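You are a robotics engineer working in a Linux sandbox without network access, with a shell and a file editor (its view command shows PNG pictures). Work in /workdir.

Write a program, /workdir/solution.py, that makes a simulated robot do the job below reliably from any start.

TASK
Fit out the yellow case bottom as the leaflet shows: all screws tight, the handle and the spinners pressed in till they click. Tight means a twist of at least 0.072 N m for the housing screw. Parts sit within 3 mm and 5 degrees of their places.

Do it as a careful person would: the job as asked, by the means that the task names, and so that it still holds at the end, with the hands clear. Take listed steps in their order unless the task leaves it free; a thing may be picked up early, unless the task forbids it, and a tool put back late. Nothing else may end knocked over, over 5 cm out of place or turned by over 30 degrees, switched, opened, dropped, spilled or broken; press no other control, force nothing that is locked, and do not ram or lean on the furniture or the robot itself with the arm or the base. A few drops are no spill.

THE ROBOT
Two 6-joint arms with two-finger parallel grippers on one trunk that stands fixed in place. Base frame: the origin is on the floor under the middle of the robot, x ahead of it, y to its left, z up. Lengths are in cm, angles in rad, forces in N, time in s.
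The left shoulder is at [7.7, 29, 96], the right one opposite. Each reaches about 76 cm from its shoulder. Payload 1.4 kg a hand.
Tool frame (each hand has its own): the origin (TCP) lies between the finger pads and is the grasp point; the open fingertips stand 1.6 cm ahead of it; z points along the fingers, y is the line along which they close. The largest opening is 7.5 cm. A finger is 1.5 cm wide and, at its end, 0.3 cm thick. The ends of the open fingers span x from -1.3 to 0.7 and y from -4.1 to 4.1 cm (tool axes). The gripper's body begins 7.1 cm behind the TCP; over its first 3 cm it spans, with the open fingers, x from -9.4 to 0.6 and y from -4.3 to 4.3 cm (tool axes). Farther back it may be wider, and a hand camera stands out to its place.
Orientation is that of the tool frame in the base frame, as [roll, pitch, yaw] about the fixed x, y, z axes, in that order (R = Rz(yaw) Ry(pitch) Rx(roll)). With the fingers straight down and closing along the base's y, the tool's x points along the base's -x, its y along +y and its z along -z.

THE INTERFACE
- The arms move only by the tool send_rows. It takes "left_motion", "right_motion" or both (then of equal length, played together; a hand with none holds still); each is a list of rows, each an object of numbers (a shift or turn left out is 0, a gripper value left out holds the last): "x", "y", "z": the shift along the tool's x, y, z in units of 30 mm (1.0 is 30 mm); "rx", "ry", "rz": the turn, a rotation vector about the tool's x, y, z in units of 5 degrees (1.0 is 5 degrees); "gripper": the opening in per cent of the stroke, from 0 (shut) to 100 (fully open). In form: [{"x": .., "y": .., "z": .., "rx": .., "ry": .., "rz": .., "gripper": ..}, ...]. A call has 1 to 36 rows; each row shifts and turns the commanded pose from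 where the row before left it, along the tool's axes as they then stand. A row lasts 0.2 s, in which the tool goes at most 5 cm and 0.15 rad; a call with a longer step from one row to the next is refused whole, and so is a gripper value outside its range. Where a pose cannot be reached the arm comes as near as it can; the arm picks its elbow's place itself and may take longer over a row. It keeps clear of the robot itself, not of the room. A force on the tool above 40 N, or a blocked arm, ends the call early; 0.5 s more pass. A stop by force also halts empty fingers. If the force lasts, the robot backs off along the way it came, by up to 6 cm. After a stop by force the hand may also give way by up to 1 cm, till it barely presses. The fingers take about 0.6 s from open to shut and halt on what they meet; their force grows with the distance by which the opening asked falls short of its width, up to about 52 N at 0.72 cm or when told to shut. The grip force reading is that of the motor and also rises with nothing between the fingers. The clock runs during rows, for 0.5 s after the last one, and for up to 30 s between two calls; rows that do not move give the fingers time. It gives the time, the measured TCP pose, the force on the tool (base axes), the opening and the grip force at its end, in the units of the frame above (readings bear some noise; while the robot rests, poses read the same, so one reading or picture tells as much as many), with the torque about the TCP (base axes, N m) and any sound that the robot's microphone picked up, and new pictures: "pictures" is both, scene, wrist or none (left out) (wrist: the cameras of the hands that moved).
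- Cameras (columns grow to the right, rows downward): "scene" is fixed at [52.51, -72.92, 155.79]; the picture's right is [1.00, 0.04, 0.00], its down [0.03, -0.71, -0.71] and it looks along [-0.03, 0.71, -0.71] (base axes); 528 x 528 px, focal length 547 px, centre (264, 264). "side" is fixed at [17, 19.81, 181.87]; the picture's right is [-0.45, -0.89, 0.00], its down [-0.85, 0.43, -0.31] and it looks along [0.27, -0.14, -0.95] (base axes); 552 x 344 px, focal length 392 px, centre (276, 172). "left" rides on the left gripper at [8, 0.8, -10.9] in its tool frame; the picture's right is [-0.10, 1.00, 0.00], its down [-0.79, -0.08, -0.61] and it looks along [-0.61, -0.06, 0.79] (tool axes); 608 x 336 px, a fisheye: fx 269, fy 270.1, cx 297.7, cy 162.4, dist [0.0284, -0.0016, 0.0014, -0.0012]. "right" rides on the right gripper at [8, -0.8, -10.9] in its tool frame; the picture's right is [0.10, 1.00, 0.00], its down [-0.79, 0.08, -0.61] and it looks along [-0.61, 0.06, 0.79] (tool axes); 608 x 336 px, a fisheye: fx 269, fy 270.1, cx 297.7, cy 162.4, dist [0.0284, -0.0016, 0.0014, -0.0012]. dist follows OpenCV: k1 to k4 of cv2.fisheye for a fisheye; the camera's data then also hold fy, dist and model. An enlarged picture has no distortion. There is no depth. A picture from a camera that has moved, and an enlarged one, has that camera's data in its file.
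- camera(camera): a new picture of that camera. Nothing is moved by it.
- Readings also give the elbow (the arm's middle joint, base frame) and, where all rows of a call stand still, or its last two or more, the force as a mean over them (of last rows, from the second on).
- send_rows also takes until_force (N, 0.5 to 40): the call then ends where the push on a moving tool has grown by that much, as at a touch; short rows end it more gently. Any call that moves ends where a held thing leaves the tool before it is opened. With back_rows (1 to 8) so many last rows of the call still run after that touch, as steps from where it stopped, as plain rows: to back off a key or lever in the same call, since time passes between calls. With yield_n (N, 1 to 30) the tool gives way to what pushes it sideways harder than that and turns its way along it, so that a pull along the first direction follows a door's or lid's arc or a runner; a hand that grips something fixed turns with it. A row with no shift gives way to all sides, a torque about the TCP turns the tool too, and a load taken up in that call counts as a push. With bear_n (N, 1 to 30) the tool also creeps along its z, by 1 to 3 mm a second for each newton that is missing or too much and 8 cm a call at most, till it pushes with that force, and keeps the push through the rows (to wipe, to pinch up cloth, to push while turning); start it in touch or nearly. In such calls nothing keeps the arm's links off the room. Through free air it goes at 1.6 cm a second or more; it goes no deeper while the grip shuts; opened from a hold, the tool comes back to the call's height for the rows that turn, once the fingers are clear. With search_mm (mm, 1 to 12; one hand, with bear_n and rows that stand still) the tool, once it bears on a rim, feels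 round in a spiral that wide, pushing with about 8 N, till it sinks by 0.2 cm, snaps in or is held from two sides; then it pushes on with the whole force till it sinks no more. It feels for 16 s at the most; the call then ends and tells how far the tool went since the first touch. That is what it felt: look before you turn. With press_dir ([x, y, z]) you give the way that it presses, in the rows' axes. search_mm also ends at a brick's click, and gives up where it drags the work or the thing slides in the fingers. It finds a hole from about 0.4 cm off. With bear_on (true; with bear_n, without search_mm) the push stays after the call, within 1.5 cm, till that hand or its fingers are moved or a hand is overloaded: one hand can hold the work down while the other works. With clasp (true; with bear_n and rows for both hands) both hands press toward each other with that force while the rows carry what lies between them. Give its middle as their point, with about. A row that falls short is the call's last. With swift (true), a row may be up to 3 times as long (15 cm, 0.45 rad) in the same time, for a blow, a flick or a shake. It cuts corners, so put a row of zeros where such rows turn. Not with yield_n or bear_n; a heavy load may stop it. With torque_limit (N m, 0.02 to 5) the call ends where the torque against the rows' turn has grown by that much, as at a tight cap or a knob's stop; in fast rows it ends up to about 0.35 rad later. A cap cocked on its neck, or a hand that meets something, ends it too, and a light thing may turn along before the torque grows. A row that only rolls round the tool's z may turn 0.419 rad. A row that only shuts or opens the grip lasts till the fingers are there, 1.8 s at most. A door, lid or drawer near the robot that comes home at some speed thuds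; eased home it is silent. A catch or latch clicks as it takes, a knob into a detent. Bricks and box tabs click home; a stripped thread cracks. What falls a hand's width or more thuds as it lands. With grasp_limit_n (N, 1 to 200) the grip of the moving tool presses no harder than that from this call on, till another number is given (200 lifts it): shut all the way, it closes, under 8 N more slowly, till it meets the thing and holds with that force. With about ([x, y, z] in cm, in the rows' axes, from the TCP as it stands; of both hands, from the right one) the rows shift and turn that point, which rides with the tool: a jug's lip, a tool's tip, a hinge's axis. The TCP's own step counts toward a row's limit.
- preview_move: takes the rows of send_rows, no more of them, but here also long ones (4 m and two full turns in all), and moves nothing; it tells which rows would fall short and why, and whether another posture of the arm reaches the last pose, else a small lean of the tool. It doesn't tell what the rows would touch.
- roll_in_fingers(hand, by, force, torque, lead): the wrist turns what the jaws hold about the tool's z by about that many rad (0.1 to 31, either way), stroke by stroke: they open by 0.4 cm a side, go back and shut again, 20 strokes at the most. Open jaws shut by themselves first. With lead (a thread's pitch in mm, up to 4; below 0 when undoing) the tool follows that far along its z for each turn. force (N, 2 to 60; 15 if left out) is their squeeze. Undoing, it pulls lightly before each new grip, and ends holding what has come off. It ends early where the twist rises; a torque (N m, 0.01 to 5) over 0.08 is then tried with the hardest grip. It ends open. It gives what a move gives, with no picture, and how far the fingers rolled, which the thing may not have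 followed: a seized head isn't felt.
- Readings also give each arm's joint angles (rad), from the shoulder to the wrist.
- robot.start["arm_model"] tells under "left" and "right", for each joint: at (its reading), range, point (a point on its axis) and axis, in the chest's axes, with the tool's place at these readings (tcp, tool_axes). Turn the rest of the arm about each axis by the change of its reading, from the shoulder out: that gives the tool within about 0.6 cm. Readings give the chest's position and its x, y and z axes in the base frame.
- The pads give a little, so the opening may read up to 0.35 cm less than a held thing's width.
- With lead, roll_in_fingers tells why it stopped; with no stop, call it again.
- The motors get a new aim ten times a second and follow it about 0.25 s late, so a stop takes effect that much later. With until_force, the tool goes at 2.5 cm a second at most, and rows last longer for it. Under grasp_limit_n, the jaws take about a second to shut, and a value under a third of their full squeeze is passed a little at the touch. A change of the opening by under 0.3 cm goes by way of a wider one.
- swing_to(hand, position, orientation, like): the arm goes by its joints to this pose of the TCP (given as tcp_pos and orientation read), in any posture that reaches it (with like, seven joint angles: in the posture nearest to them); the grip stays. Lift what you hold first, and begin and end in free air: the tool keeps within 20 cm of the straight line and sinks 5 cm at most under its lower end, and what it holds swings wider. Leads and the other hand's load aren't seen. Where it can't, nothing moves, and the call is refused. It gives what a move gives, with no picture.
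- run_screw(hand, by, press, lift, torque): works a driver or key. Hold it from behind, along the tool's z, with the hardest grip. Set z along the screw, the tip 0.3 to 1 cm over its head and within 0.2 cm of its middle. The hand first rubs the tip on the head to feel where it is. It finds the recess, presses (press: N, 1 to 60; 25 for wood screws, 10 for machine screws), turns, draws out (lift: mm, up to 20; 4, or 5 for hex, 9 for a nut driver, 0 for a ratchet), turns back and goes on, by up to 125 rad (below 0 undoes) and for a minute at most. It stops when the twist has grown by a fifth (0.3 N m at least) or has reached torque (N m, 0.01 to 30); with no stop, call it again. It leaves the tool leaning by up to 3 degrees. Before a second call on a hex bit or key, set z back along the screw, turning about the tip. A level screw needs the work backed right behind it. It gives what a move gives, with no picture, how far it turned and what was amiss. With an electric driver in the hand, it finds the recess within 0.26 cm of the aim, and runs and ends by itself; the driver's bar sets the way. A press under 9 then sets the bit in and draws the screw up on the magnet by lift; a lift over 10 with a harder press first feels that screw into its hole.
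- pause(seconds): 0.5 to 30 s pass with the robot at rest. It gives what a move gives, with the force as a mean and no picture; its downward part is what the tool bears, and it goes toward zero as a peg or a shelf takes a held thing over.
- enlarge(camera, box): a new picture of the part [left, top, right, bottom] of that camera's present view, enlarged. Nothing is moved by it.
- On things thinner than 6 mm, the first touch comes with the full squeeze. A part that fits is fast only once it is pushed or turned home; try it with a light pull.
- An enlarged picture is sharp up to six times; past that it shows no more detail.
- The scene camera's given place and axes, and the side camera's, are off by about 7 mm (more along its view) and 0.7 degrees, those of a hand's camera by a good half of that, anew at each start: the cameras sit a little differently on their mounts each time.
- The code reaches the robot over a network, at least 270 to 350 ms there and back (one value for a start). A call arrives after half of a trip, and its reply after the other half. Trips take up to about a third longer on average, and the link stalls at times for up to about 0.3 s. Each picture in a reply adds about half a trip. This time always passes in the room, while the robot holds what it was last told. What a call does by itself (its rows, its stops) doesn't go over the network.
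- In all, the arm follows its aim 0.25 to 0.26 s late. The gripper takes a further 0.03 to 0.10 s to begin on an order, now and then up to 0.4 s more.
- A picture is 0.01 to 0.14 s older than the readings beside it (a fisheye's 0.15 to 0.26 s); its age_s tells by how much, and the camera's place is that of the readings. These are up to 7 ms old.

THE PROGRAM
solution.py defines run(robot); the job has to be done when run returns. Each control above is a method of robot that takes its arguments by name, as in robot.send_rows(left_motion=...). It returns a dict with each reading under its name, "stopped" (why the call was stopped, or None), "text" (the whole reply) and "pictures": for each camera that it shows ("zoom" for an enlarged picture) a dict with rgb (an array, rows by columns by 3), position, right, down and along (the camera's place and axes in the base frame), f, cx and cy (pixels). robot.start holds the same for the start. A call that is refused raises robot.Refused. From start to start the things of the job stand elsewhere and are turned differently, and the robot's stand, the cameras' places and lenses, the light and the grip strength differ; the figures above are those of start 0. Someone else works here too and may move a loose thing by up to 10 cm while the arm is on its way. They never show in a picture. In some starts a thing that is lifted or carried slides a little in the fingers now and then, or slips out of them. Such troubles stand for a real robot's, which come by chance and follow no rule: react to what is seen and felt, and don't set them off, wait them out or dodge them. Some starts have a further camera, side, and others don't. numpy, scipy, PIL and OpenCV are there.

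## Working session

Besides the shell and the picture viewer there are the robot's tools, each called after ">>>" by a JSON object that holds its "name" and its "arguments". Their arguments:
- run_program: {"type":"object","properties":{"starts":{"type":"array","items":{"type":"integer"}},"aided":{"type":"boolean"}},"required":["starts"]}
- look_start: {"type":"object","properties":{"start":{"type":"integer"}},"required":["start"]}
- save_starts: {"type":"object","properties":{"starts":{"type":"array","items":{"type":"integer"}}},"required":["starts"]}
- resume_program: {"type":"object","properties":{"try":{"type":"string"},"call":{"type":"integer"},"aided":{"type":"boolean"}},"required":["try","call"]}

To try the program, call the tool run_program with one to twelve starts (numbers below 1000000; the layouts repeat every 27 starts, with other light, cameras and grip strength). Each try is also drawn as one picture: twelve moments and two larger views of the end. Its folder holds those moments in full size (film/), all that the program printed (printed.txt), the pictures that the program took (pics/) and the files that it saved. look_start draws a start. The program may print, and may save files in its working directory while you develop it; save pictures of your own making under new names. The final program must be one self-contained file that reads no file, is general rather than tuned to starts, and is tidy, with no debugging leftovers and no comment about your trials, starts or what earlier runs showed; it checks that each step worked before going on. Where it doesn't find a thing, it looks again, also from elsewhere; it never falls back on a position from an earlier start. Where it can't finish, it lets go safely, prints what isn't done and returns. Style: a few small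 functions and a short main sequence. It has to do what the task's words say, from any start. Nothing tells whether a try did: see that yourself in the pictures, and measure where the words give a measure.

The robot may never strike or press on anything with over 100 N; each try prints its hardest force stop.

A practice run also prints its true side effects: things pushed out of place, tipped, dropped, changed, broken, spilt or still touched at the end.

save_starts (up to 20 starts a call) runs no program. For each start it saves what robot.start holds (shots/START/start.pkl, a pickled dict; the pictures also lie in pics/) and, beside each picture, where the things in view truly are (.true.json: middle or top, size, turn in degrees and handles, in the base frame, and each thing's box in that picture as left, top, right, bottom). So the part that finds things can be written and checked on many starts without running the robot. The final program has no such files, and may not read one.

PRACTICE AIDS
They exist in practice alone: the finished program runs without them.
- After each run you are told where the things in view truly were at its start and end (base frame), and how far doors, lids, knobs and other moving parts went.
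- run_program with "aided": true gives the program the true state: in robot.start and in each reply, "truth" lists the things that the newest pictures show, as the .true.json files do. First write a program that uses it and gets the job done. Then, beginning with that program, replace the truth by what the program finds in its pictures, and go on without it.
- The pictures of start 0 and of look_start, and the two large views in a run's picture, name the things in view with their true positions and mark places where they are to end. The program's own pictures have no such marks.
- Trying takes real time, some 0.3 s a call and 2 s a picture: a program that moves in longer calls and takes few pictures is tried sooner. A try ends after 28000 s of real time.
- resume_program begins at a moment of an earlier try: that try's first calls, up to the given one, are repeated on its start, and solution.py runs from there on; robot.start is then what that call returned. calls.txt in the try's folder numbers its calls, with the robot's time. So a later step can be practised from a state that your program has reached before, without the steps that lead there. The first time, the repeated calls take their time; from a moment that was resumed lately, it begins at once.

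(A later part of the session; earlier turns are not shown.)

```bash
cd /workdir && cat src/c_vision.py
```

```text
# ---------------------------------------------------------------- seeing

class View:
    """A picture with the pose of its camera, and the other things that may hide what is looked for."""

    def __init__(self, picture, camera, others=()):
        self.camera, self.eye, self.others = camera, camera[:3, 3], list(others)
        self.focal = np.array([picture["f"], picture.get("fy", picture["f"])])
        self.dist = picture.get("dist")
        self.centre = np.array([picture["cx"], picture["cy"]]) - 0.5
        self.rgb = cv2.GaussianBlur(picture["rgb"].astype(np.float32), (0, 0), 0.7)
        self.size = np.array(self.rgb.shape[1::-1])
        self.tones = tone_maps(self.rgb)

    def project(self, points):
        v = (points - self.eye) @ self.camera[:3, :3]
        if self.dist is None:
            return self.centre + self.focal * v[..., :2] / np.maximum(v[..., 2:], 1e-3)
        side = np.linalg.norm(v[..., :2], axis=-1, keepdims=True) + 1e-9
        angle = np.arctan2(side, v[..., 2:])
        bend = np.polyval([*self.dist[::-1], 1], np.minimum(angle, 1.3) ** 2)
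        return self.centre + self.focal * v[..., :2] / side * angle * bend

    def rays(self, pixels):
        v = (pixels - self.centre) / self.focal
        if self.dist is None:
            return unit(np.c_[v, np.ones(len(v))]) @ self.camera[:3, :3].T
        angle = radius = np.linalg.norm(v, axis=1) + 1e-9
        for _ in range(4):
            angle = radius / np.polyval([*self.dist[::-1], 1], angle ** 2)
        return np.c_[v * (np.sin(angle) / radius)[:, None], np.cos(angle)] @ self.camera[:3, :3].T

    def inside(self, pixels):
        ok = np.all((pixels > 3) & (pixels < self.size - 4), axis=-1)
        return ok if self.dist is None else ok & (np.linalg.norm(pixels - self.centre, axis=-1) < 0.47 * self.size[0])

    def cast(self, things, pixels):
        """Distance, tone, face normal and number of the thing that each pixel should show."""
        rays, count = self.rays(pixels), len(pixels)
        depth, tones, faces, which = np.full(count, np.inf), np.full(count, BLUE), np.zeros((count, 3)), np.full(count, -1)
        for i, (shape, T) in enumerate(things):
            d, tone, face = shape.cast(apply(inv(T), self.eye), rays @ T[:3, :3])
            hit = d < depth
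            depth[hit], tones[hit], faces[hit], which[hit] = d[hit], tone[hit], face[hit] @ T[:3, :3].T, i
        return depth, tones, faces, which

    def share_shown(self, shape, T):
        """How much of a shape lies in the picture and in front of the other things."""
        points = apply(T, shape.points[::max(1, len(shape.points) // 150)])
        pixels = self.project(points)
        return np.mean(self.inside(pixels) & (self.cast(self.others, pixels)[0] > np.linalg.norm(points - self.eye, axis=1) - 0.3))


def camera_pose(picture):
    return frame(np.transpose([picture["right"], picture["down"], picture["along"]]), picture["position"])


def sample(image, pixels):
    rows = np.asarray(pixels, np.float32).reshape(-1, pixels.shape[-2], 2)
    values = cv2.remap(image, rows, None, cv2.INTER_LINEAR, borderMode=cv2.BORDER_REPLICATE)
    return values.reshape(pixels.shape[:-1] + image.shape[2:])


LOOKS = np.array([(1, 0, 0, 0), (0, 1, 0, 0), (0, 0, 1, 0), (0, 0, 0, 1), (0.2, 0.2, 0, 0.6), (0.3, 0, 0.1, 0.6),
                  (0.5, 0, 0, 0.5), (1, 0, 0, 0)])
LEVELS = np.array([1, 3, 3, 4, 3, 3, np.nan, 0])


def tone_maps(rgb):
    """How well each pixel agrees, from 0 to 1, with DARK, YELLOW, BLUE and LIGHT."""
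    def ramp(value, low, high):
        return np.clip((value - low) / (high - low), 0, 1)
    value = rgb.max(axis=2)
    bright = value / max(np.percentile(value[::4, ::4], 85), 90)
    warm = (rgb[..., 0] - rgb[..., 2]) / (rgb.sum(axis=2) + 40)
    dark = ramp(bright + 0.8 * np.maximum(warm, -0.5 * warm), 0.6, 0.42)
    yellow, blue = ramp(warm, 0.08, 0.2) * (1 - dark), ramp(-warm, 0.12, 0.22) * (1 - dark)
    return np.dstack([dark, yellow, blue, 1 - dark - yellow - blue]).astype(np.float32)


class Outline:
    """The edge points of a shape that a view should show, and the tones on their two sides."""

    def __init__(self, view, shape, T, limit=900):
        points = apply(T, shape.points)
        toward = view.eye - points
        face1, face2 = (np.sum(n @ T[:3, :3].T * toward, axis=1) > 0 for n in (shape.normals1, shape.normals2))
        sharp = np.sum(shape.normals1 * shape.normals2, axis=1) < 0.75
        pixels = view.project(points)
        keep = np.flatnonzero(((face1 != face2) | (face1 & sharp)) & view.inside(pixels))
        points, pixels, distance = points[keep], pixels[keep], np.linalg.norm(toward[keep], axis=1)
        across = unit(view.project(points + 0.01 * shape.tangents[keep] @ T[:3, :3].T) - pixels)[:, ::-1] * (1, -1)
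        things = [(shape, T)] + view.others
        found = view.cast(things, np.concatenate([pixels - across, pixels + across]))
        depth, tones, faces, which = (np.array(np.split(a, 2)) for a in found)
        slack = 0.05 + 5 * distance / view.focal[0]
        seen = (depth.max(axis=0) > distance - slack) & (depth.min(axis=0) > distance - 0.4 - 2 * slack)
        seen &= np.any((which == 0) & (depth < distance + slack), axis=0)
        seen &= (tones[0] != tones[1]) | (np.sum(faces[0] * faces[1], axis=1) < 0.8) | (np.ptp(np.minimum(depth, 999), axis=0) > 3 * slack)
        index = np.flatnonzero(seen)
        index = index[np.linspace(0, len(index) - 1, min(limit, len(index))).astype(int)]
        self.view, self.points, self.across, self.tones = view, shape.points[keep][index], across[index], tones[:, index]

    def motion(self, T):
        """Pixels of the points at pose T, and their rates of change with the six parts of a nudge."""
        pixels = self.view.project(apply(T, self.points))
        moved = [self.view.project(apply(nudged(T, 1e-4 * step), self.points)) for step in np.eye(6)]
        return pixels, (np.array(moved) - pixels) * 1e4

    def agreement(self, pixels, width):
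        """How well the tones on both sides of the points agree with the picture, for many sets of pixels."""
        marked = np.flatnonzero(self.tones[0] != self.tones[1])
        if not len(marked):
            return 0.0
        pixels, across = pixels[..., marked, :], self.across[marked]
        signs = (LOOKS[self.tones[1, marked]] - LOOKS[self.tones[0, marked]]) / 2
        maps = cv2.GaussianBlur(self.view.tones, (0, 0), width / 2)
        step = sample(maps, pixels + width * across) - sample(maps, pixels - width * across)
        return np.sum(step * signs, axis=(-1, -2)) / len(marked)

    def offsets(self, pixels, reach):
        """For each point, how far off the best edge of the picture lies and how clear that edge is."""
        steps = np.arange(-reach - 1.5, reach + 1.6, 0.5)
        along = self.across[:, None, ::-1] * (1, -1)
        line = pixels[:, None] + steps[:, None] * self.across[:, None]
        profile = sum(sample(self.view.rgb, line + k * along) for k in (-1, 0, 1)) / 3
        slope = profile[:, 4:] - profile[:, :-4]
        size = np.linalg.norm(slope, axis=2)
        lighter = np.nan_to_num(LEVELS[self.tones[1]] - LEVELS[self.tones[0]]) * (self.tones.min(axis=0) != BLUE)
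        warmer = (1.0 * (self.tones[1] == YELLOW) - (self.tones[0] == YELLOW))
        wrong = np.where((warmer != 0)[:, None], warmer[:, None] * (slope[..., 0] - slope[..., 2]), lighter[:, None] * slope.sum(axis=2)) < 0
        contrast = size / (np.linalg.norm(profile[:, 2:-2], axis=2) + 30)
        faint = np.any(self.tones == STEEL, axis=0) & np.any(np.isin(self.tones, (BLUE, YELLOW)), axis=0)
        typical = np.where(self.tones[0] == self.tones[1], 0.08, np.where(faint, 0.2, 0.35))[:, None]
        peak = (size[:, 1:-1] >= size[:, :-2]) & (size[:, 1:-1] > size[:, 2:]) & ~wrong[:, 1:-1]
        clear = peak * (contrast ** 2 / (contrast ** 2 + typical ** 2))[:, 1:-1]
        best = np.argmax(clear * np.exp(-0.7 * (steps[3:-3] / reach) ** 2), axis=1)
        rows = np.arange(len(best))
        before, at, after = (size[rows, best + k] for k in range(3))
        shift = np.clip(0.25 * (after - before) / np.maximum(2 * at - before - after, 1e-6), -0.25, 0.25)
        return steps[3:-3][best] + shift, clear[rows, best]


def rough_fit(outline, T, spread):
    """Search the poses within the given spread of T for the one whose tones agree best with the picture."""
    pixels, rates = outline.motion(T)
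    draws = np.random.default_rng(0).standard_normal((600, 6))
    best, root = np.zeros(6), np.eye(6)
    rates = (spread.T @ rates.reshape(6, -1))
    for _ in range(7):
        trials = best + draws @ root.T
        moves = (trials @ rates).reshape(len(trials), -1, 2)
        width = np.clip(0.35 * np.median(moves.std(axis=0)), 1.5, 10)
        score = outline.agreement(pixels + moves, width) - 0.003 * np.sum(trials ** 2, axis=1)
        elite = trials[np.argsort(-score)[:25]]
        best, root = elite.mean(axis=0), np.linalg.cholesky(1.3 * np.cov(elite.T) + 0.1 * root @ root.T)
    return nudged(T, spread @ best)


def fine_fit(outlines, T, prior, spread, reaches):
    """Pull the outlines onto the pictures' edges. Gives the pose, the share of points that match, and the covariance."""
    stiff = np.linalg.inv(spread @ spread.T)
    for reach in reaches:
        rows, offsets, clears = [], [], []
        for outline in outlines:
            pixels, rates = outline.motion(T)
            offset, clear = outline.offsets(pixels, reach)
            rows.append(np.sum(rates * outline.across, axis=2).T)
            offsets.append(offset)
            clears.append(clear)
        A, b, clear, step = np.concatenate(rows), np.concatenate(offsets), np.concatenate(clears), np.zeros(6)
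        for scale in (1.0, 0.6, 0.4, 0.3):
            weight = 0.5 * clear / (1 + ((b - A @ step) / (scale * reach)) ** 2) ** 2
            H = stiff + A.T @ (weight[:, None] * A)
            step = np.linalg.solve(H, stiff @ gap(T, prior) + A.T @ (weight * b))
        T = nudged(T, step)
    return T, np.mean((clear > 0.3) & (np.abs(b - A @ step) < 1.2)), np.linalg.inv(H)


def fit(views, shape, prior, spread, start=None, first="rough"):
    """Pose of a shape near the prior pose; spread maps six unit deviations to a nudge."""
    T = prior if start is None else start
    for stage in (first, (5, 4, 3), (2.5, 2, 2, 2)):
        outlines = [o for o in (Outline(v, shape, T, 300 if stage is first else 900) for v in views) if len(o.points) > 12]
        if not outlines:
            return prior, 0.0, spread @ spread.T
        if stage == "rough":
            T = rough_fit(outlines[0], T, spread)
        else:
            T, match, covariance = fine_fit(outlines, T, prior, spread, stage)
    return T, match, covariance


def best_fit(views, shape, prior, spread, enough=0.8, tries=6):
    """Like fit, but from further first guesses for as long as the outline matches poorly."""
    best, draws = fit(views, shape, prior, spread), np.random.default_rng(1)
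    for k in range(tries):
        if best[1] < enough:
            vague = spread @ np.linalg.eigh(inv(spread) @ best[2] @ inv(spread).T)[1][:, -1]
            start, first = [(prior, (16, 12, 9, 7)), (nudged(best[0], 0.7 * vague), (12, 9, 7)), (nudged(best[0], -0.7 * vague), (12, 9, 7)),
                            (nudged(prior, spread @ draws.standard_normal(6) * 0.7), "rough")][min(k, 3)]
            best = max(best, fit(views, shape, prior, spread, start, first), key=itemgetter(1))
    return best


def loose(shift, turn, rise=None, lean=None):
    """Spread of a pose: level shift, turn about the vertical, and, if they differ, height and lean."""
    rise, lean = shift if rise is None else rise, turn if lean is None else lean
    return np.diag([shift, shift, rise, lean * DEG, lean * DEG, turn * DEG])


def seen_from(eye, T, shift, turn):
    """Spread of a pose that comes from the camera itself being off."""
    spread = loose(shift, turn)
    spread[:3, 3:] = turn * DEG * np.cross(np.eye(3), T[:3, 3] - eye).T
    return spread


def scan(view, shape, rest, middle, radius, count):
    """Likely poses of a shape that lies like the pose rest, but anywhere round middle and at any heading."""
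    corners = apply(rest, box(*zip(shape.low, shape.high)))
    low, high = corners.min(axis=0), corners.max(axis=0)
    margin = 0.5 + 0.06 * (high - low).max()
    grid = box(*[np.linspace(low[k] - margin, high[k] + margin, 13) for k in (0, 1)], (high[2] + 1,))
    eye = rest[:3, 3] + 1000 * UP
    depth, tones, _ = shape.cast(apply(inv(rest), eye), unit(grid - eye) @ rest[:3, :3])
    on = np.isfinite(depth)
    points = np.c_[grid[:, :2], np.where(on, eye[2] - depth, low[2])] - rest[:3, 3]
    weights = np.where(on[:, None], LOOKS[tones] / on.sum(), (1 - LOOKS[tones[on]].mean(axis=0)) / (~on).sum())
    step = margin / 1.5
    spots = box(*[np.arange(c - radius, c + radius, step) for c in middle[:2]], (rest[2, 3],))
    pixels = view.project(spots + (high[2] - rest[2, 3]) / 2 * UP)
    keep = view.inside(pixels) & (sample(view.tones, pixels[None])[0, :, BLUE] < 0.6) & (view.cast(view.others, pixels)[3] < 0)
    spots, yaws, maps = spots[keep], np.arange(0, 360, 12) * DEG, cv2.GaussianBlur(view.tones, (0, 0), 1.5)
    if not len(spots):
        return []
    scores = np.array([np.sum(sample(maps, view.project(spots[:, None] + apply(flat(yaw=yaw), points))) * weights, axis=(1, 2))
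                       for yaw in yaws])
    found = []
    while len(found) < count and scores.max() > 1.2:
        k, i = np.unravel_index(scores.argmax(), scores.shape)
        found.append(nudged(rest, np.r_[spots[i] - rest[:3, 3], yaws[k] * UP]))
        scores[np.ix_(np.abs(wrap(yaws - yaws[k])) < 0.7, np.linalg.norm(spots - spots[i], axis=1) < 3 * margin)] = 0
    return found
```

```bash
cd /workdir && cat src/d_arm.py src/e_bench.py
```

```text
# ---------------------------------------------------------------- the arms

class Trouble(Exception):
    """A step didn't work out."""


EASY_POSTURE = np.array([0.0, 0.7, 1.2, 0.7, 1.57, 0.0])
STIFFNESS = np.array([8000, 8000, 8000, 1000, 1000, 1000])  # N cm per rad
FRICTION = np.array([0.007, 0.018, 0.012, 0.009, 0.008, 0.007])  # rad by which a joint trails its aim
SHAKE = np.array([0.007, 0.03, -0.025, -0.012, 0.009, 0.008])
PLAY = np.array([0.12, 0.04, 0.04, 0.04, 0.12, 0.12]) * DEG  # slack that the readings don't show
STRETCHED = 0.55  # elbow angle under which the arm is hard to steer
WIDE, SHUT = 7.5, 0.25


class Chain:
    """The joints of one arm, from the robot's own model of it."""

    def __init__(self, start, side):
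        model = start["arm_model"][side]
        chest = frame(np.transpose(start["chest axes"]), start["chest position"])
        self.moving = np.flatnonzero(np.ptp(model["range"], axis=1) > 0)
        self.rest, self.limits = np.array(model["at"])[self.moving], np.array(model["range"])[self.moving].T
        self.axes = unit(np.array(model["axis"])[self.moving] @ chest[:3, :3].T)
        self.points = apply(chest, model["point"])[self.moving]
        self.tool = chest @ frame(np.transpose(model["tool_axes"]), model["tcp"])

    def forward(self, q):
        """Tool poses, Jacobians and joint places for rows of joint angles."""
        T, axes, points = np.tile(np.eye(4), (len(q), 1, 1)), [], []
        for axis, point, angle in zip(self.axes, self.points, (q - self.rest).T):
            axes.append(T[:, :3, :3] @ axis)
            points.append(T[:, :3, :3] @ point + T[:, :3, 3])
            T[:, :3, :3] = T[:, :3, :3] @ Rotation.from_rotvec(np.outer(angle, axis)).as_matrix()
            T[:, :3, 3] = points[-1] - T[:, :3, :3] @ point
        T, axes, points = T @ self.tool, np.stack(axes, axis=1), np.stack(points, axis=1)
        return T, np.concatenate([np.cross(axes, T[:, None, :3, 3] - points), axes], axis=2).transpose(0, 2, 1), points

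    def pose(self, q):
        return self.forward(q[None])[0][0]

    def jacobian(self, q):
        return self.forward(q[None])[1][0]

    def within(self, q):
        """Joint angles kept clear of the joints' ends and of a straight elbow."""
        return np.clip(q, np.where(np.arange(6) == 2, STRETCHED - 0.13, self.limits[0] + 0.03), self.limits[1] - 0.03)

    def inverse(self, targets, seed=EASY_POSTURE, rounds=40, elbow=0.0):
        """Joint angles for many tool poses, with the elbow bent by so much at least, and how far each falls short (cm)."""
        targets, weight = np.reshape(targets, (-1, 4, 4)), np.array([1, 1, 1, 20, 20, 20])
        q, short, change = np.tile(seed, (len(targets), 1)), np.ones(len(targets)), np.ones(len(targets))
        low, high = np.where(np.arange(6) == 2, elbow, self.limits[0]), self.limits[1]
        for _ in range(rounds):
            busy = np.flatnonzero(change > 1e-5)
            if len(busy):
                T, J, _ = self.forward(q[busy])
                turn = Rotation.from_matrix(targets[busy, :3, :3] @ T[:, :3, :3].transpose(0, 2, 1)).as_rotvec()
                miss, Jt = np.c_[targets[busy, :3, 3] - T[:, :3, 3], turn] * weight, J.transpose(0, 2, 1) * weight
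                for _ in range(2):
                    step = np.linalg.solve(Jt @ Jt.transpose(0, 2, 1) + 0.3 * np.eye(6), Jt @ miss[..., None])[..., 0]
                    Jt = Jt * np.where(step < 0, q[busy] > low, q[busy] < high)[..., None]
                change[busy], short[busy] = np.abs(step).max(axis=1), np.linalg.norm(miss, axis=1)
                q[busy] = np.clip(q[busy] + step / np.maximum(change[busy, None] / 0.4, 1), low, high)
        return q, short


def shaken(aims, levels):
    """Aims with a to-and-fro of every joint added, which frees the joints from their friction."""
    return aims + np.outer(levels * (-1.0) ** np.arange(len(levels))[::-1], SHAKE)


class Arm:
    """An arm with its gripper and camera. Poses are true ones: those read, corrected by the measured offsets."""

    def __init__(self, robot, side):
        self.robot, self.side, self.chain = robot, side, Chain(robot.start, side)
        self.offsets, self.mount = np.zeros(6), np.eye(4)
        self.held, self.hold, self.grip, self.parked, self.clicks = None, None, np.eye(4), False, 0
        self.read(robot.start)
        self.aim = self.q
        self.lens = inv(self.pose) @ camera_pose(robot.start["pictures"][side])
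        self.fisheye = View(robot.start["pictures"][side], np.eye(4))

    def read(self, reply):
        def value(name):
            return np.array(reply[f"{self.side}_{name}"])
        T = frame(Rotation.from_euler("xyz", value("orientation")).as_matrix(), value("tcp_pos"))
        self.q = self.chain.inverse(T, value("joint angles")[self.chain.moving])[0][0]
        self.width, self.force, self.reply = float(value("width")), value("contact_force"), reply
        self.clicks += sum(line.count("snap") + line.count("click") for line in reply["text"].splitlines() if line.startswith("heard"))
        if self.held and (self.width > SHUT or reply.get("stopped")):
            self.held.T = self.pose @ self.grip

    @property
    def fumbled(self):
        """Whether the held thing has left its place between the pads."""
        return bool(self.held) and abs(self.width - self.hold.width + 0.1) > 0.55

    @property
    def pose(self):
        return self.chain.pose(self.q + self.offsets)

    def aims(self, poses, forces=(0, 0, 0), at=None):
        """Aims for the joints that bring the tool to the poses, there to push with the forces at a point."""
        q = self.chain.inverse(poses, self.q, elbow=STRETCHED)[0]
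        T, J, _ = self.chain.forward(q)
        forces = np.atleast_2d(forces) + np.zeros((len(q), 3))
        torques = np.cross(0 * T[:, :3, 3] if at is None else at - T[:, :3, 3], forces)
        return q - self.offsets + (np.c_[forces, torques][:, None] @ J)[:, 0] / STIFFNESS

    def anchor(self, q):
        """Go to an aim by the joints; the robot's commanded pose is then known exactly, whatever it was before."""
        goal, like = self.chain.pose(q), np.zeros(7)
        like[self.chain.moving] = q
        angles = Rotation.from_matrix(goal[:3, :3]).as_euler("xyz")
        try:
            self.read(self.robot.swing_to(hand=self.side, position=goal[:3, 3].tolist(), orientation=angles.tolist(), like=like.tolist()))
        except self.robot.Refused as refusal:
            raise Trouble(f"the {self.side} arm can't swing: {refusal}")
        self.aim = self.q if self.reply["stopped"] else q

    def swing(self, T):
        self.anchor(self.chain.within(self.chain.inverse(T, elbow=STRETCHED)[0][0] - self.offsets))
        self.play([self.aim] * 3)

    def play(self, aims, opening=None, pace=1.0, **options):
        """Send the joints through the aims, one row each, or more where a step is too long for the pace."""
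        path, openings = [self.aim], []
        for aim, width in zip(self.chain.within(aims), np.broadcast_to(opening, len(aims))):
            move = self.chain.jacobian((path[-1] + aim) / 2) @ (aim - path[-1])
            size = max(np.linalg.norm(move[:3]) / 4, np.linalg.norm(move[3:]) / 0.13, np.abs(aim - path[-1]).max() / 0.2)
            path += list(np.linspace(path[-1], aim, int(size / pace) + 2)[1:])
            openings += [width] * (int(size / pace) + 1)
        poses, rows = self.chain.forward(np.array(path))[0], []
        for step, width in zip(inv(poses[:-1]) @ poses[1:], openings):
            values = np.r_[step[:3, 3] / 3, Rotation.from_matrix(step[:3, :3]).as_rotvec() / (5 * DEG)]
            rows.append(dict(zip(("x", "y", "z", "rx", "ry", "rz"), values.round(6).tolist())))
            if width is not None:
                rows[-1]["gripper"] = float(np.clip(width / WIDE, 0, 1) * 100)
        self.aim, self.parked = path[-1], False
        for first in range(0, len(rows), 36):
            self.read(self.robot.send_rows(**{f"{self.side}_motion": rows[first:first + 36]}, **options))
            if self.reply["stopped"]:
                self.aim = self.q
                raise Trouble(self.reply["stopped"])
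            if any("out of reach" in key for key in self.reply):
                log('   SHORT', [(k, v) for k, v in self.reply.items() if 'reach' in k], self.q, path[-1])  #L
                self.anchor(self.chain.within(self.q))
                raise Trouble(f"the {self.side} arm fell short")
            if self.fumbled:
                self.aim = self.q
                raise Trouble(f"the {self.held.name} has slipped from the fingers")

    def glide(self, T):
        """Go to T, shaking the joints less and less so that they end in the middle of their friction."""
        count = int(np.linalg.norm(gap(self.pose, T)[:3]) / 0.6)
        aims = self.aims(np.array([*between(self.pose, T, count + 1)] + [T] * 10))
        self.play(shaken(aims, np.r_[[1.6] * count, np.linspace(2, 0.5, 10), 0]))
        bound = np.array([0.35] * 3 + [0.01] * 3)
        self.aim = self.aims(nudged(T, 0.4 * np.clip(gap(T, self.pose), -bound, bound)))[0]
        log('    glide', gap(T, self.pose) * [1, 1, 1, 57, 57, 57], 'q2 %.2f' % self.q[2], 'F', self.force)  #L

    def settle(self, T, within, weights=np.eye(3), tries=4):
        """Come to rest at T in free air, as exactly as the readings tell."""
        for _ in range(tries):
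            self.glide(T)
            miss = gap(self.pose, T)
            if np.linalg.norm(weights @ miss[:3]) < within:
                break
        if np.linalg.norm(weights @ miss[:3]) > 0.9 or np.linalg.norm(miss[3:]) > 5 * DEG:
            raise Trouble(f"the {self.side} hand doesn't get to its place")

    def leading(self, poses, forces=(0, 0, 0), at=None):
        """Aims that draw the tool from the first pose through the others, running ahead by the joints' friction."""
        leads = [0 * FRICTION]
        for step in np.diff(self.aims(poses), axis=0):
            leads.append(np.clip(leads[-1] + 12 * step, -FRICTION, FRICTION))
        return self.aims(poses, forces, at) + [leads[1], *leads[1:]]

    def lift(self, height):
        """Go straight up."""
        T = raised(self.pose, height)
        aims = self.leading(np.array([self.pose, *between(self.pose, T, 2 + int(height / 0.7))]))
        self.play([*aims, aims[-1], self.aims(T)[0]], pace=0.5)
        log('    lift', gap(T, self.pose) * [1, 1, 1, 57, 57, 57], 'F', self.force, 'w', self.width)  #L

    def fall_line(self):
        """The tool's motion per cm of sinking when the shoulder alone turns, and that turn."""
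        rates = self.chain.jacobian(self.q)[:3, 1]
        return rates / -rates[2], np.eye(6)[1] / -rates[2]

    def lower(self, height):
        """Come down to a height, or to a light touch, by the shoulder alone, which keeps the tool on a known line."""
        turn = self.fall_line()[1]
        aim = self.aims(self.pose)[0] + np.sign(turn) * 0.7 * FRICTION
        for step in range(4):
            left = self.pose[2, 3] - height
            if left > 0.1:
                self.play(np.linspace(aim, aim + 0.8 * left * turn, 3))
                aim = self.aim
                log('    lower: left %.2f -> %.2f' % (left, self.pose[2, 3] - height), 'F', self.force)  #L
                if step and self.pose[2, 3] - height > max(0.6, left - 0.1):
                    return

    def bear(self, T, forces, at, level=1.0, **options):
        """Stay at T and push with one force after the other, shaking the joints."""
        aims = self.aims(np.array([T] * len(forces)), forces, at)
        self.play(shaken(aims, level * np.minimum(1, np.arange(len(aims))[::-1] / 3)), **options)
        log('    bear', forces[-1], gap(T, self.pose) * [1, 1, 1, 57, 57, 57], 'F', self.force, 'w', self.width)  #L

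    def set_fingers(self, opening, force=200):
        self.play([self.aims(self.pose)[0]] * 2, opening, grasp_limit_n=force)

    def picture(self, point=None, radius=None):
        """The hand camera's whole picture, or one enlarged round a point, and the camera's true pose."""
        if point is None:
            picture = self.robot.camera(camera=self.side)["pictures"][self.side]
        else:
            local = apply(inv(self.pose @ self.mount @ self.lens), point)
            size = self.fisheye.size
            half = np.clip(self.fisheye.focal[0] * np.arctan(radius / np.linalg.norm(local)), 45, size[1] / 2 - 1)
            centre = np.clip(self.fisheye.project(local), half, size - half - 1)
            corners = np.r_[centre - half, centre + half].astype(int).tolist()
            picture = self.robot.enlarge(camera=self.side, box=corners)["pictures"]["zoom"]
        read, crept = self.chain.pose(self.q), np.array(picture["position"]) - apply(self.chain.pose(self.q), self.lens[:3, 3])
        self.q = self.chain.inverse(nudged(read, np.r_[crept, 0, 0, 0]), self.q)[0][0]
        return picture, self.pose @ self.mount @ inv(self.chain.pose(self.q)) @ camera_pose(picture)


# ---------------------------------------------------------------- the bench and what is on it

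CAMERA, CAMERA_TILT = np.array([8, 0, -10.9]), -0.66  # in the tool frame


class Thing:
    """A thing with its pose T, the thing that it sits on or in (None: the table or a hand), and its due pose there."""

    def __init__(self, name, shape, T, base=None):
        self.name, self.shape, self.T, self.base = name, shape, T, base
        self.local = inv(base.T) @ T if base else None
        self.spot = None  # where it was last put
        self.taken = self.fitted = self.lost = False
        self.stray = False  # it lies anywhere and anyhow, on its base or beside it
        self.finds = []  # the poses in which it has been found after going astray


def hand_points(width):
    """Points on the skin of a gripper, in its tool frame; the fingers' ends come first."""
    ends = [(x, k * (width / 2 + y), z) for k in (-1, 1) for z, thick in ((1.6, 0.25), (0.7, 0.4), (-0.2, 0.55), (-1, 0.7))
            for x in np.linspace(0.6, -0.6 - 0.85 * (1.6 - z), 3) for y in (0, thick)]
    blades = [(x, k * (width / 2 + y), z) for k in (-1, 1) for z, thick in ((-2.5, 1.3), (-4, 1.9), (-5.3, 2.4))
              for x in np.linspace(0.6, -0.6 - 0.85 * (1.6 - z), 3) for y in (0, thick)]
    body = box((0.6, -4.4, -9.4), (-4.5, -1.5, 1.5, 4.5), (-5.5, -10, -16))
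    camera = CAMERA + box((-1.4, 1.4), (-2.1, 0, 2.1), (-2.6, 0.2)) @ pose(turn=(0, CAMERA_TILT, 0))[:3, :3].T
    return np.array(ends), np.vstack([blades, body, camera])


class Bench:
    """Both arms and all that is known of the things on the table."""

    def __init__(self, robot):
        self.robot, self.things, self.table = robot, [], 74.0
        self.setbacks, self.dice = 0, np.random.default_rng(0)
        self.arms = self.left, self.right = Arm(robot, "left"), Arm(robot, "right")

    def add(self, name, shape, T, base=None):
        self.things.append(Thing(name, shape, T, base))
        return self.things[-1]

    def named(self, name):
        return [thing for thing in self.things if thing.name == name]

    def bearers(self, thing):
        """The thing and all that it sits on, the lowest first."""
        return self.bearers(thing.base) + [thing] if thing else []

    def riders(self, thing):
        direct = [other for other in self.things if other.base is thing]
        return direct + [rider for other in direct for rider in self.riders(other)]

    def put(self, thing, T):
        """Note a new pose of a thing; what sits on it goes along."""
        change = T @ inv(thing.T)
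        for other in [thing] + self.riders(thing):
            other.T = change @ other.T

    def whole(self, thing):
        """The shape of a thing with all that sits on it."""
        return joined([(other.shape, inv(thing.T) @ other.T) for other in [thing] + self.riders(thing) if other is thing or not other.stray])

    def landmark(self, point):
        """The case or rack that is nearest to a point, if one is near."""
        def distance(thing):
            local = apply(inv(thing.T), point)
            return np.linalg.norm(local - np.clip(local, thing.shape.low, thing.shape.high))
        nearest = min((thing for thing in self.things if thing.name == "case" or "rack" in thing.name), key=distance)
        return nearest if distance(nearest) < 5 else None

    def whim(self, size=None):
        """Chance costs that make a choice come out differently after a setback."""
        return self.dice.random(size) * min(1.0, 0.3 * self.setbacks)

    def upright(self, thing):
        return flat(*thing.T[:2, 3], self.table, yaw_of(thing.T))

    def clearance(self, points, without=()):
        """Least distance of each set of points from the table and the things."""
        least = points[..., 2] - self.table
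        for thing in self.things:
            if thing not in without:
                local, shape = apply(inv(thing.T), points), thing.shape
                near = np.all((local > shape.low - 4) & (local < shape.high + 4), axis=-1)
                beyond = np.maximum(shape.boxes[:, 0] - local[near, None], local[near, None] - shape.boxes[:, 1])
                distance = np.linalg.norm(np.maximum(beyond, 0), axis=2) + np.minimum(beyond.max(axis=2), 0)
                least[near] = np.minimum(least[near], distance.min(axis=1))
        return least.min(axis=-1)

    # ---- moving about

    def room(self, arm, poses):
        """Clearance of the hand and what it holds at each of the poses."""
        points = np.vstack(hand_points(arm.width))
        if arm.held:
            points = np.vstack([points, apply(arm.grip, arm.held.shape.points[::7])])
        return self.clearance(placed(poses, points), [arm.held])

    def park(self, arm):
        if not arm.parked:
            side = 1 if arm is self.left else -1
            self.travel(arm, raised(arm.pose, 4), make_way=False)
            self.travel(arm, hand((26, side * 42, 101), side * 0.5, 0), make_way=False)
            arm.swing(hand((26, side * 42, 101), side * 0.5, 0))
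            arm.parked = True

    def travel(self, arm, T, opening=None, make_way=True):
        """Go to T, up and over whatever is in the way, with the other arm stood aside."""
        if make_way:
            self.park(self.right if arm is self.left else self.left)
        here, aim = arm.pose, arm.aims(T)[0]
        needed = min(2.0, *(self.room(arm, np.array([here, T])) - 0.1))
        for top in min(here[2, 3], T[2, 3]) + np.arange(0, 30, 1.5):
            ends = [raised(end, max(0, top - end[2, 3])) for end in (here, T)]
            up, down = arm.aims(between(here, ends[0], 2)), arm.aims(between(T, ends[1], 2))[::-1]
            room = self.room(arm, arm.chain.forward(np.linspace(up[-1], down[0], 30) + arm.offsets)[0])
            if room.min() > needed and (room[3:-3].min() > 2.0 or np.linalg.norm(gap(here, T)[:2]) < 3):
                break
        aims = [*up] * int(ends[0][2, 3] > here[2, 3]) + [*down] * int(ends[1][2, 3] > T[2, 3]) + [aim] * 3
        arm.play(aims, opening, pace=0.6 if arm.held else 0.9)

    def viewpoint(self, arm, point, distance, turn=0.0, least_tilt=0):
        """The steepest pose in reach from which the hand camera sees a point just clear of the fingers."""
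        outward = point - arm.chain.points[0]
        heading, sight = np.arctan2(outward[1], outward[0]) + turn, arm.lens[:3, 3] + distance * unit(np.array([-0.45, 0, 1]))
        poses = np.array([hand(point, heading, tilt * DEG) @ pose(-sight) for tilt in range(least_tilt, 65, 5)])
        short = arm.chain.inverse(poses, elbow=STRETCHED)[1]
        cramped = np.linalg.norm((placed(poses, CAMERA[None])[:, 0] - arm.chain.points[0])[:, :2], axis=1) < 14
        return poses[np.argmin(short + 5 * (cramped | (self.room(arm, poses) < 3)) + 0.01 * np.arange(len(poses)))]

    # ---- looking

    def look(self, arm, point=None, radius=None):
        picture, camera = arm.picture(point, radius)
        view = View(picture, camera)
        view.gripper = gripper(arm.pose, arm.width)
        return view

    def measure(self, view, thing, prior, spread, enough):
        """Fit a thing in a view, where the gripper and the other things may hide parts of it; a rack goes with its parts."""
        change, riders, rack = prior @ inv(thing.T), self.riders(thing), "rack" in thing.name
        view.others = view.gripper + [(other.shape, change @ other.T if other in riders else other.T) for other in self.things
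                                      if other is not thing and not other.lost and not (rack and other in riders and not other.stray)]
        return best_fit([view], self.whole(thing) if rack else thing.shape, prior, spread, enough)


def placed(poses, points):
    return points @ poses[:, :3, :3].transpose(0, 2, 1) + poses[:, None, :3, 3]


def find_case(bench):
    """Roughly place the case from the room's cameras, with the arms out of the way if need be."""
    for cameras in (["scene"], ["scene", "left", "right"]):
        for camera in cameras:
            picture = bench.robot.camera(camera=camera)["pictures"][camera]
            view = View(picture, camera_pose(picture))
            for guess in scan(view, CASE, flat(z=bench.table), (55, 0), 35, 2):
                T, match, _ = fit([view], CASE, guess, loose(2, 6, 1.5, 1))
                if match > 0.5:
                    return bench.add("case", CASE, flat(*T[:2, 3], bench.table, yaw_of(T) % np.pi - np.pi))
        for arm in bench.arms:
            bench.park(arm)
    raise Trouble("the case is not to be seen")


def measure_mount(arm, views):
    """Where the camera really sits on the hand, from the fingers in its pictures."""
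    shapes = gripper(np.eye(4), arm.width)
    for view in views:
        view.others = shapes[2:]
    arm.mount = inv(best_fit(views, joined(shapes[:2]), np.eye(4), seen_from(arm.lens[:3, 3], np.eye(4), 0.4, 0.4), 0.6)[0])


def solve_offsets(bench, case, sightings):
    """Joint offsets of both arms and the pose of the case that agree best with all sightings of it."""
    start = np.r_[case.T[:3, 3], yaw_of(case.T)]

    def misses(x):
        out = [x[:12] / (1.5 * DEG), (x[12:] - start) / (2, 2, 1, 2 * DEG)]
        for arm, q, seen, whiten in sightings:
            offsets = x[:6] if arm is bench.left else x[6:12]
            out.append(whiten @ gap(arm.chain.pose(q + offsets) @ seen, flat(*x[12:])))
        return np.concatenate(out)
    x = least_squares(misses, np.r_[bench.left.offsets, bench.right.offsets, start], loss="soft_l1", f_scale=2, x_scale="jac").x
    bench.left.offsets, bench.right.offsets, bench.table, case.T = x[:6], x[6:12], x[14], flat(*x[12:])


def calibrate(bench, case):
    """Each hand camera looks at the case from several sides, to learn how far the readings are off."""
    sightings = []
    for arm, end in ((bench.left, -1), (bench.right, 1)):
        tour = [((end * 4, 0), 34, 0, 0), ((end * 9, -4), 24, 0.5, 0), ((end * 9, 3), 24, -0.5, 10),
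                ((0, 0), 24, 0, 35), ((end * 6, -3), 22, end * 0.9, 20), ((-end * 4, -2), 24, -end * 0.3, 20)]
        for stop, (spot, distance, turn, tilt) in enumerate(tour):
            goal, first = bench.viewpoint(arm, apply(case.T, (*spot, DECK)), distance, turn, tilt), stop == 0
            if first:
                bench.park(bench.right if arm is bench.left else bench.left)
                arm.swing(goal)
            else:
                bench.travel(arm, goal)
            picture, camera = arm.picture()
            if first:
                measure_mount(arm, [View(picture, inv(arm.pose @ arm.mount) @ camera)])
                camera = arm.pose @ arm.mount @ inv(arm.chain.pose(arm.q)) @ camera_pose(picture)
            view = View(picture, camera, gripper(arm.pose, arm.width))
            T, match, covariance = best_fit([view], CASE, case.T, seen_from(view.eye, case.T, *((1.5, 3) if first else (0.6, 1))), 0.66, 10)
            if match > 0.6:
                slack = arm.chain.jacobian(arm.q) * PLAY
                slack[:3] += np.cross(slack[3:].T, T[:3, 3] - arm.pose[:3, 3]).T
                noise = 4 * covariance + slack @ slack.T + loose(0.03, 0.05) ** 2
                sightings.append((arm, arm.q, inv(arm.pose) @ T, inv(np.linalg.cholesky(noise))))
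                solve_offsets(bench, case, sightings)
        if sum(sighting[0] is arm for sighting in sightings) < 3:
            raise Trouble(f"the {arm.side} hand's camera doesn't make out the case")


def pick_out(bench, view, shape, middle, wanted, least, without=(), hints=()):
    """Up to so many poses at which a view shows a shape standing on the table, other than where known things are."""
    view.others = view.gripper + [(thing.shape, thing.T) for thing in bench.things if thing not in without]
    guesses = [*hints, *scan(view, shape, flat(z=bench.table), middle, 28, 3 + 3 * wanted)]
    fits, found = [fit([view], shape, guess, loose(1, 8, 0.3, 0.5)) for guess in guesses], []
    for T, match, _ in sorted(fits, key=lambda result: -result[1]):
        if len(found) < wanted and match > least and view.share_shown(shape, T) > least:
            found.append(T)
            view.others.append((shape, T))
    return found


STOCK = {"housing": (HOUSING, 4, None, None, []), "handle": (HANDLE, 1, None, None, []),
         "screw rack": (SCREW_RACK, 1, "screw", SCREW, SCREW_SLOTS), "bush rack": (BUSH_RACK, 1, "bush", BUSH, BUSH_SLOTS),
         "spinner rack": (SPINNER_RACK, 1, "spinner", SPINNER, SPINNER_SLOTS), "screwdriver": (DRIVER, 1, None, None, [])}


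def survey(bench):
    """Look over the table, from place to place, till all the things are found."""
    def missing():
        return {name: entry[1] - len(bench.named(name)) for name, entry in STOCK.items() if entry[1] > len(bench.named(name))}
    for x, y in ((44, -28), (60, -32), (40, -4), (45, 28), (63, 33), (70, 42), (50, 45), (42, 5), (44, -42), (68, -42), (72, 25), (66, -20)):
        arm, middle = bench.left if y > 0 else bench.right, np.array([x, y, bench.table])
        if set(missing()) - {"screwdriver"}:
            bench.travel(arm, bench.viewpoint(arm, middle, 34), WIDE)
            view = bench.look(arm)
            for name, wanted in missing().items():
                shape, _, part, part_shape, slots = STOCK[name]
                for T in pick_out(bench, view, joined([(shape, np.eye(4))] + [(part_shape, slot) for slot in slots]), middle, wanted, 0.72):
                    thing = bench.add(name, shape, T)
                    for slot in slots:
                        bench.add(part, part_shape, T @ slot, thing)
                    bench.put(thing, bench.upright(thing))
                    log('found', name, T[:3, 3], yaw_of(T) / DEG)  #L
    if set(missing()) - {"screwdriver"}:
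        raise Trouble(f"not found on the table: {missing()}")
```

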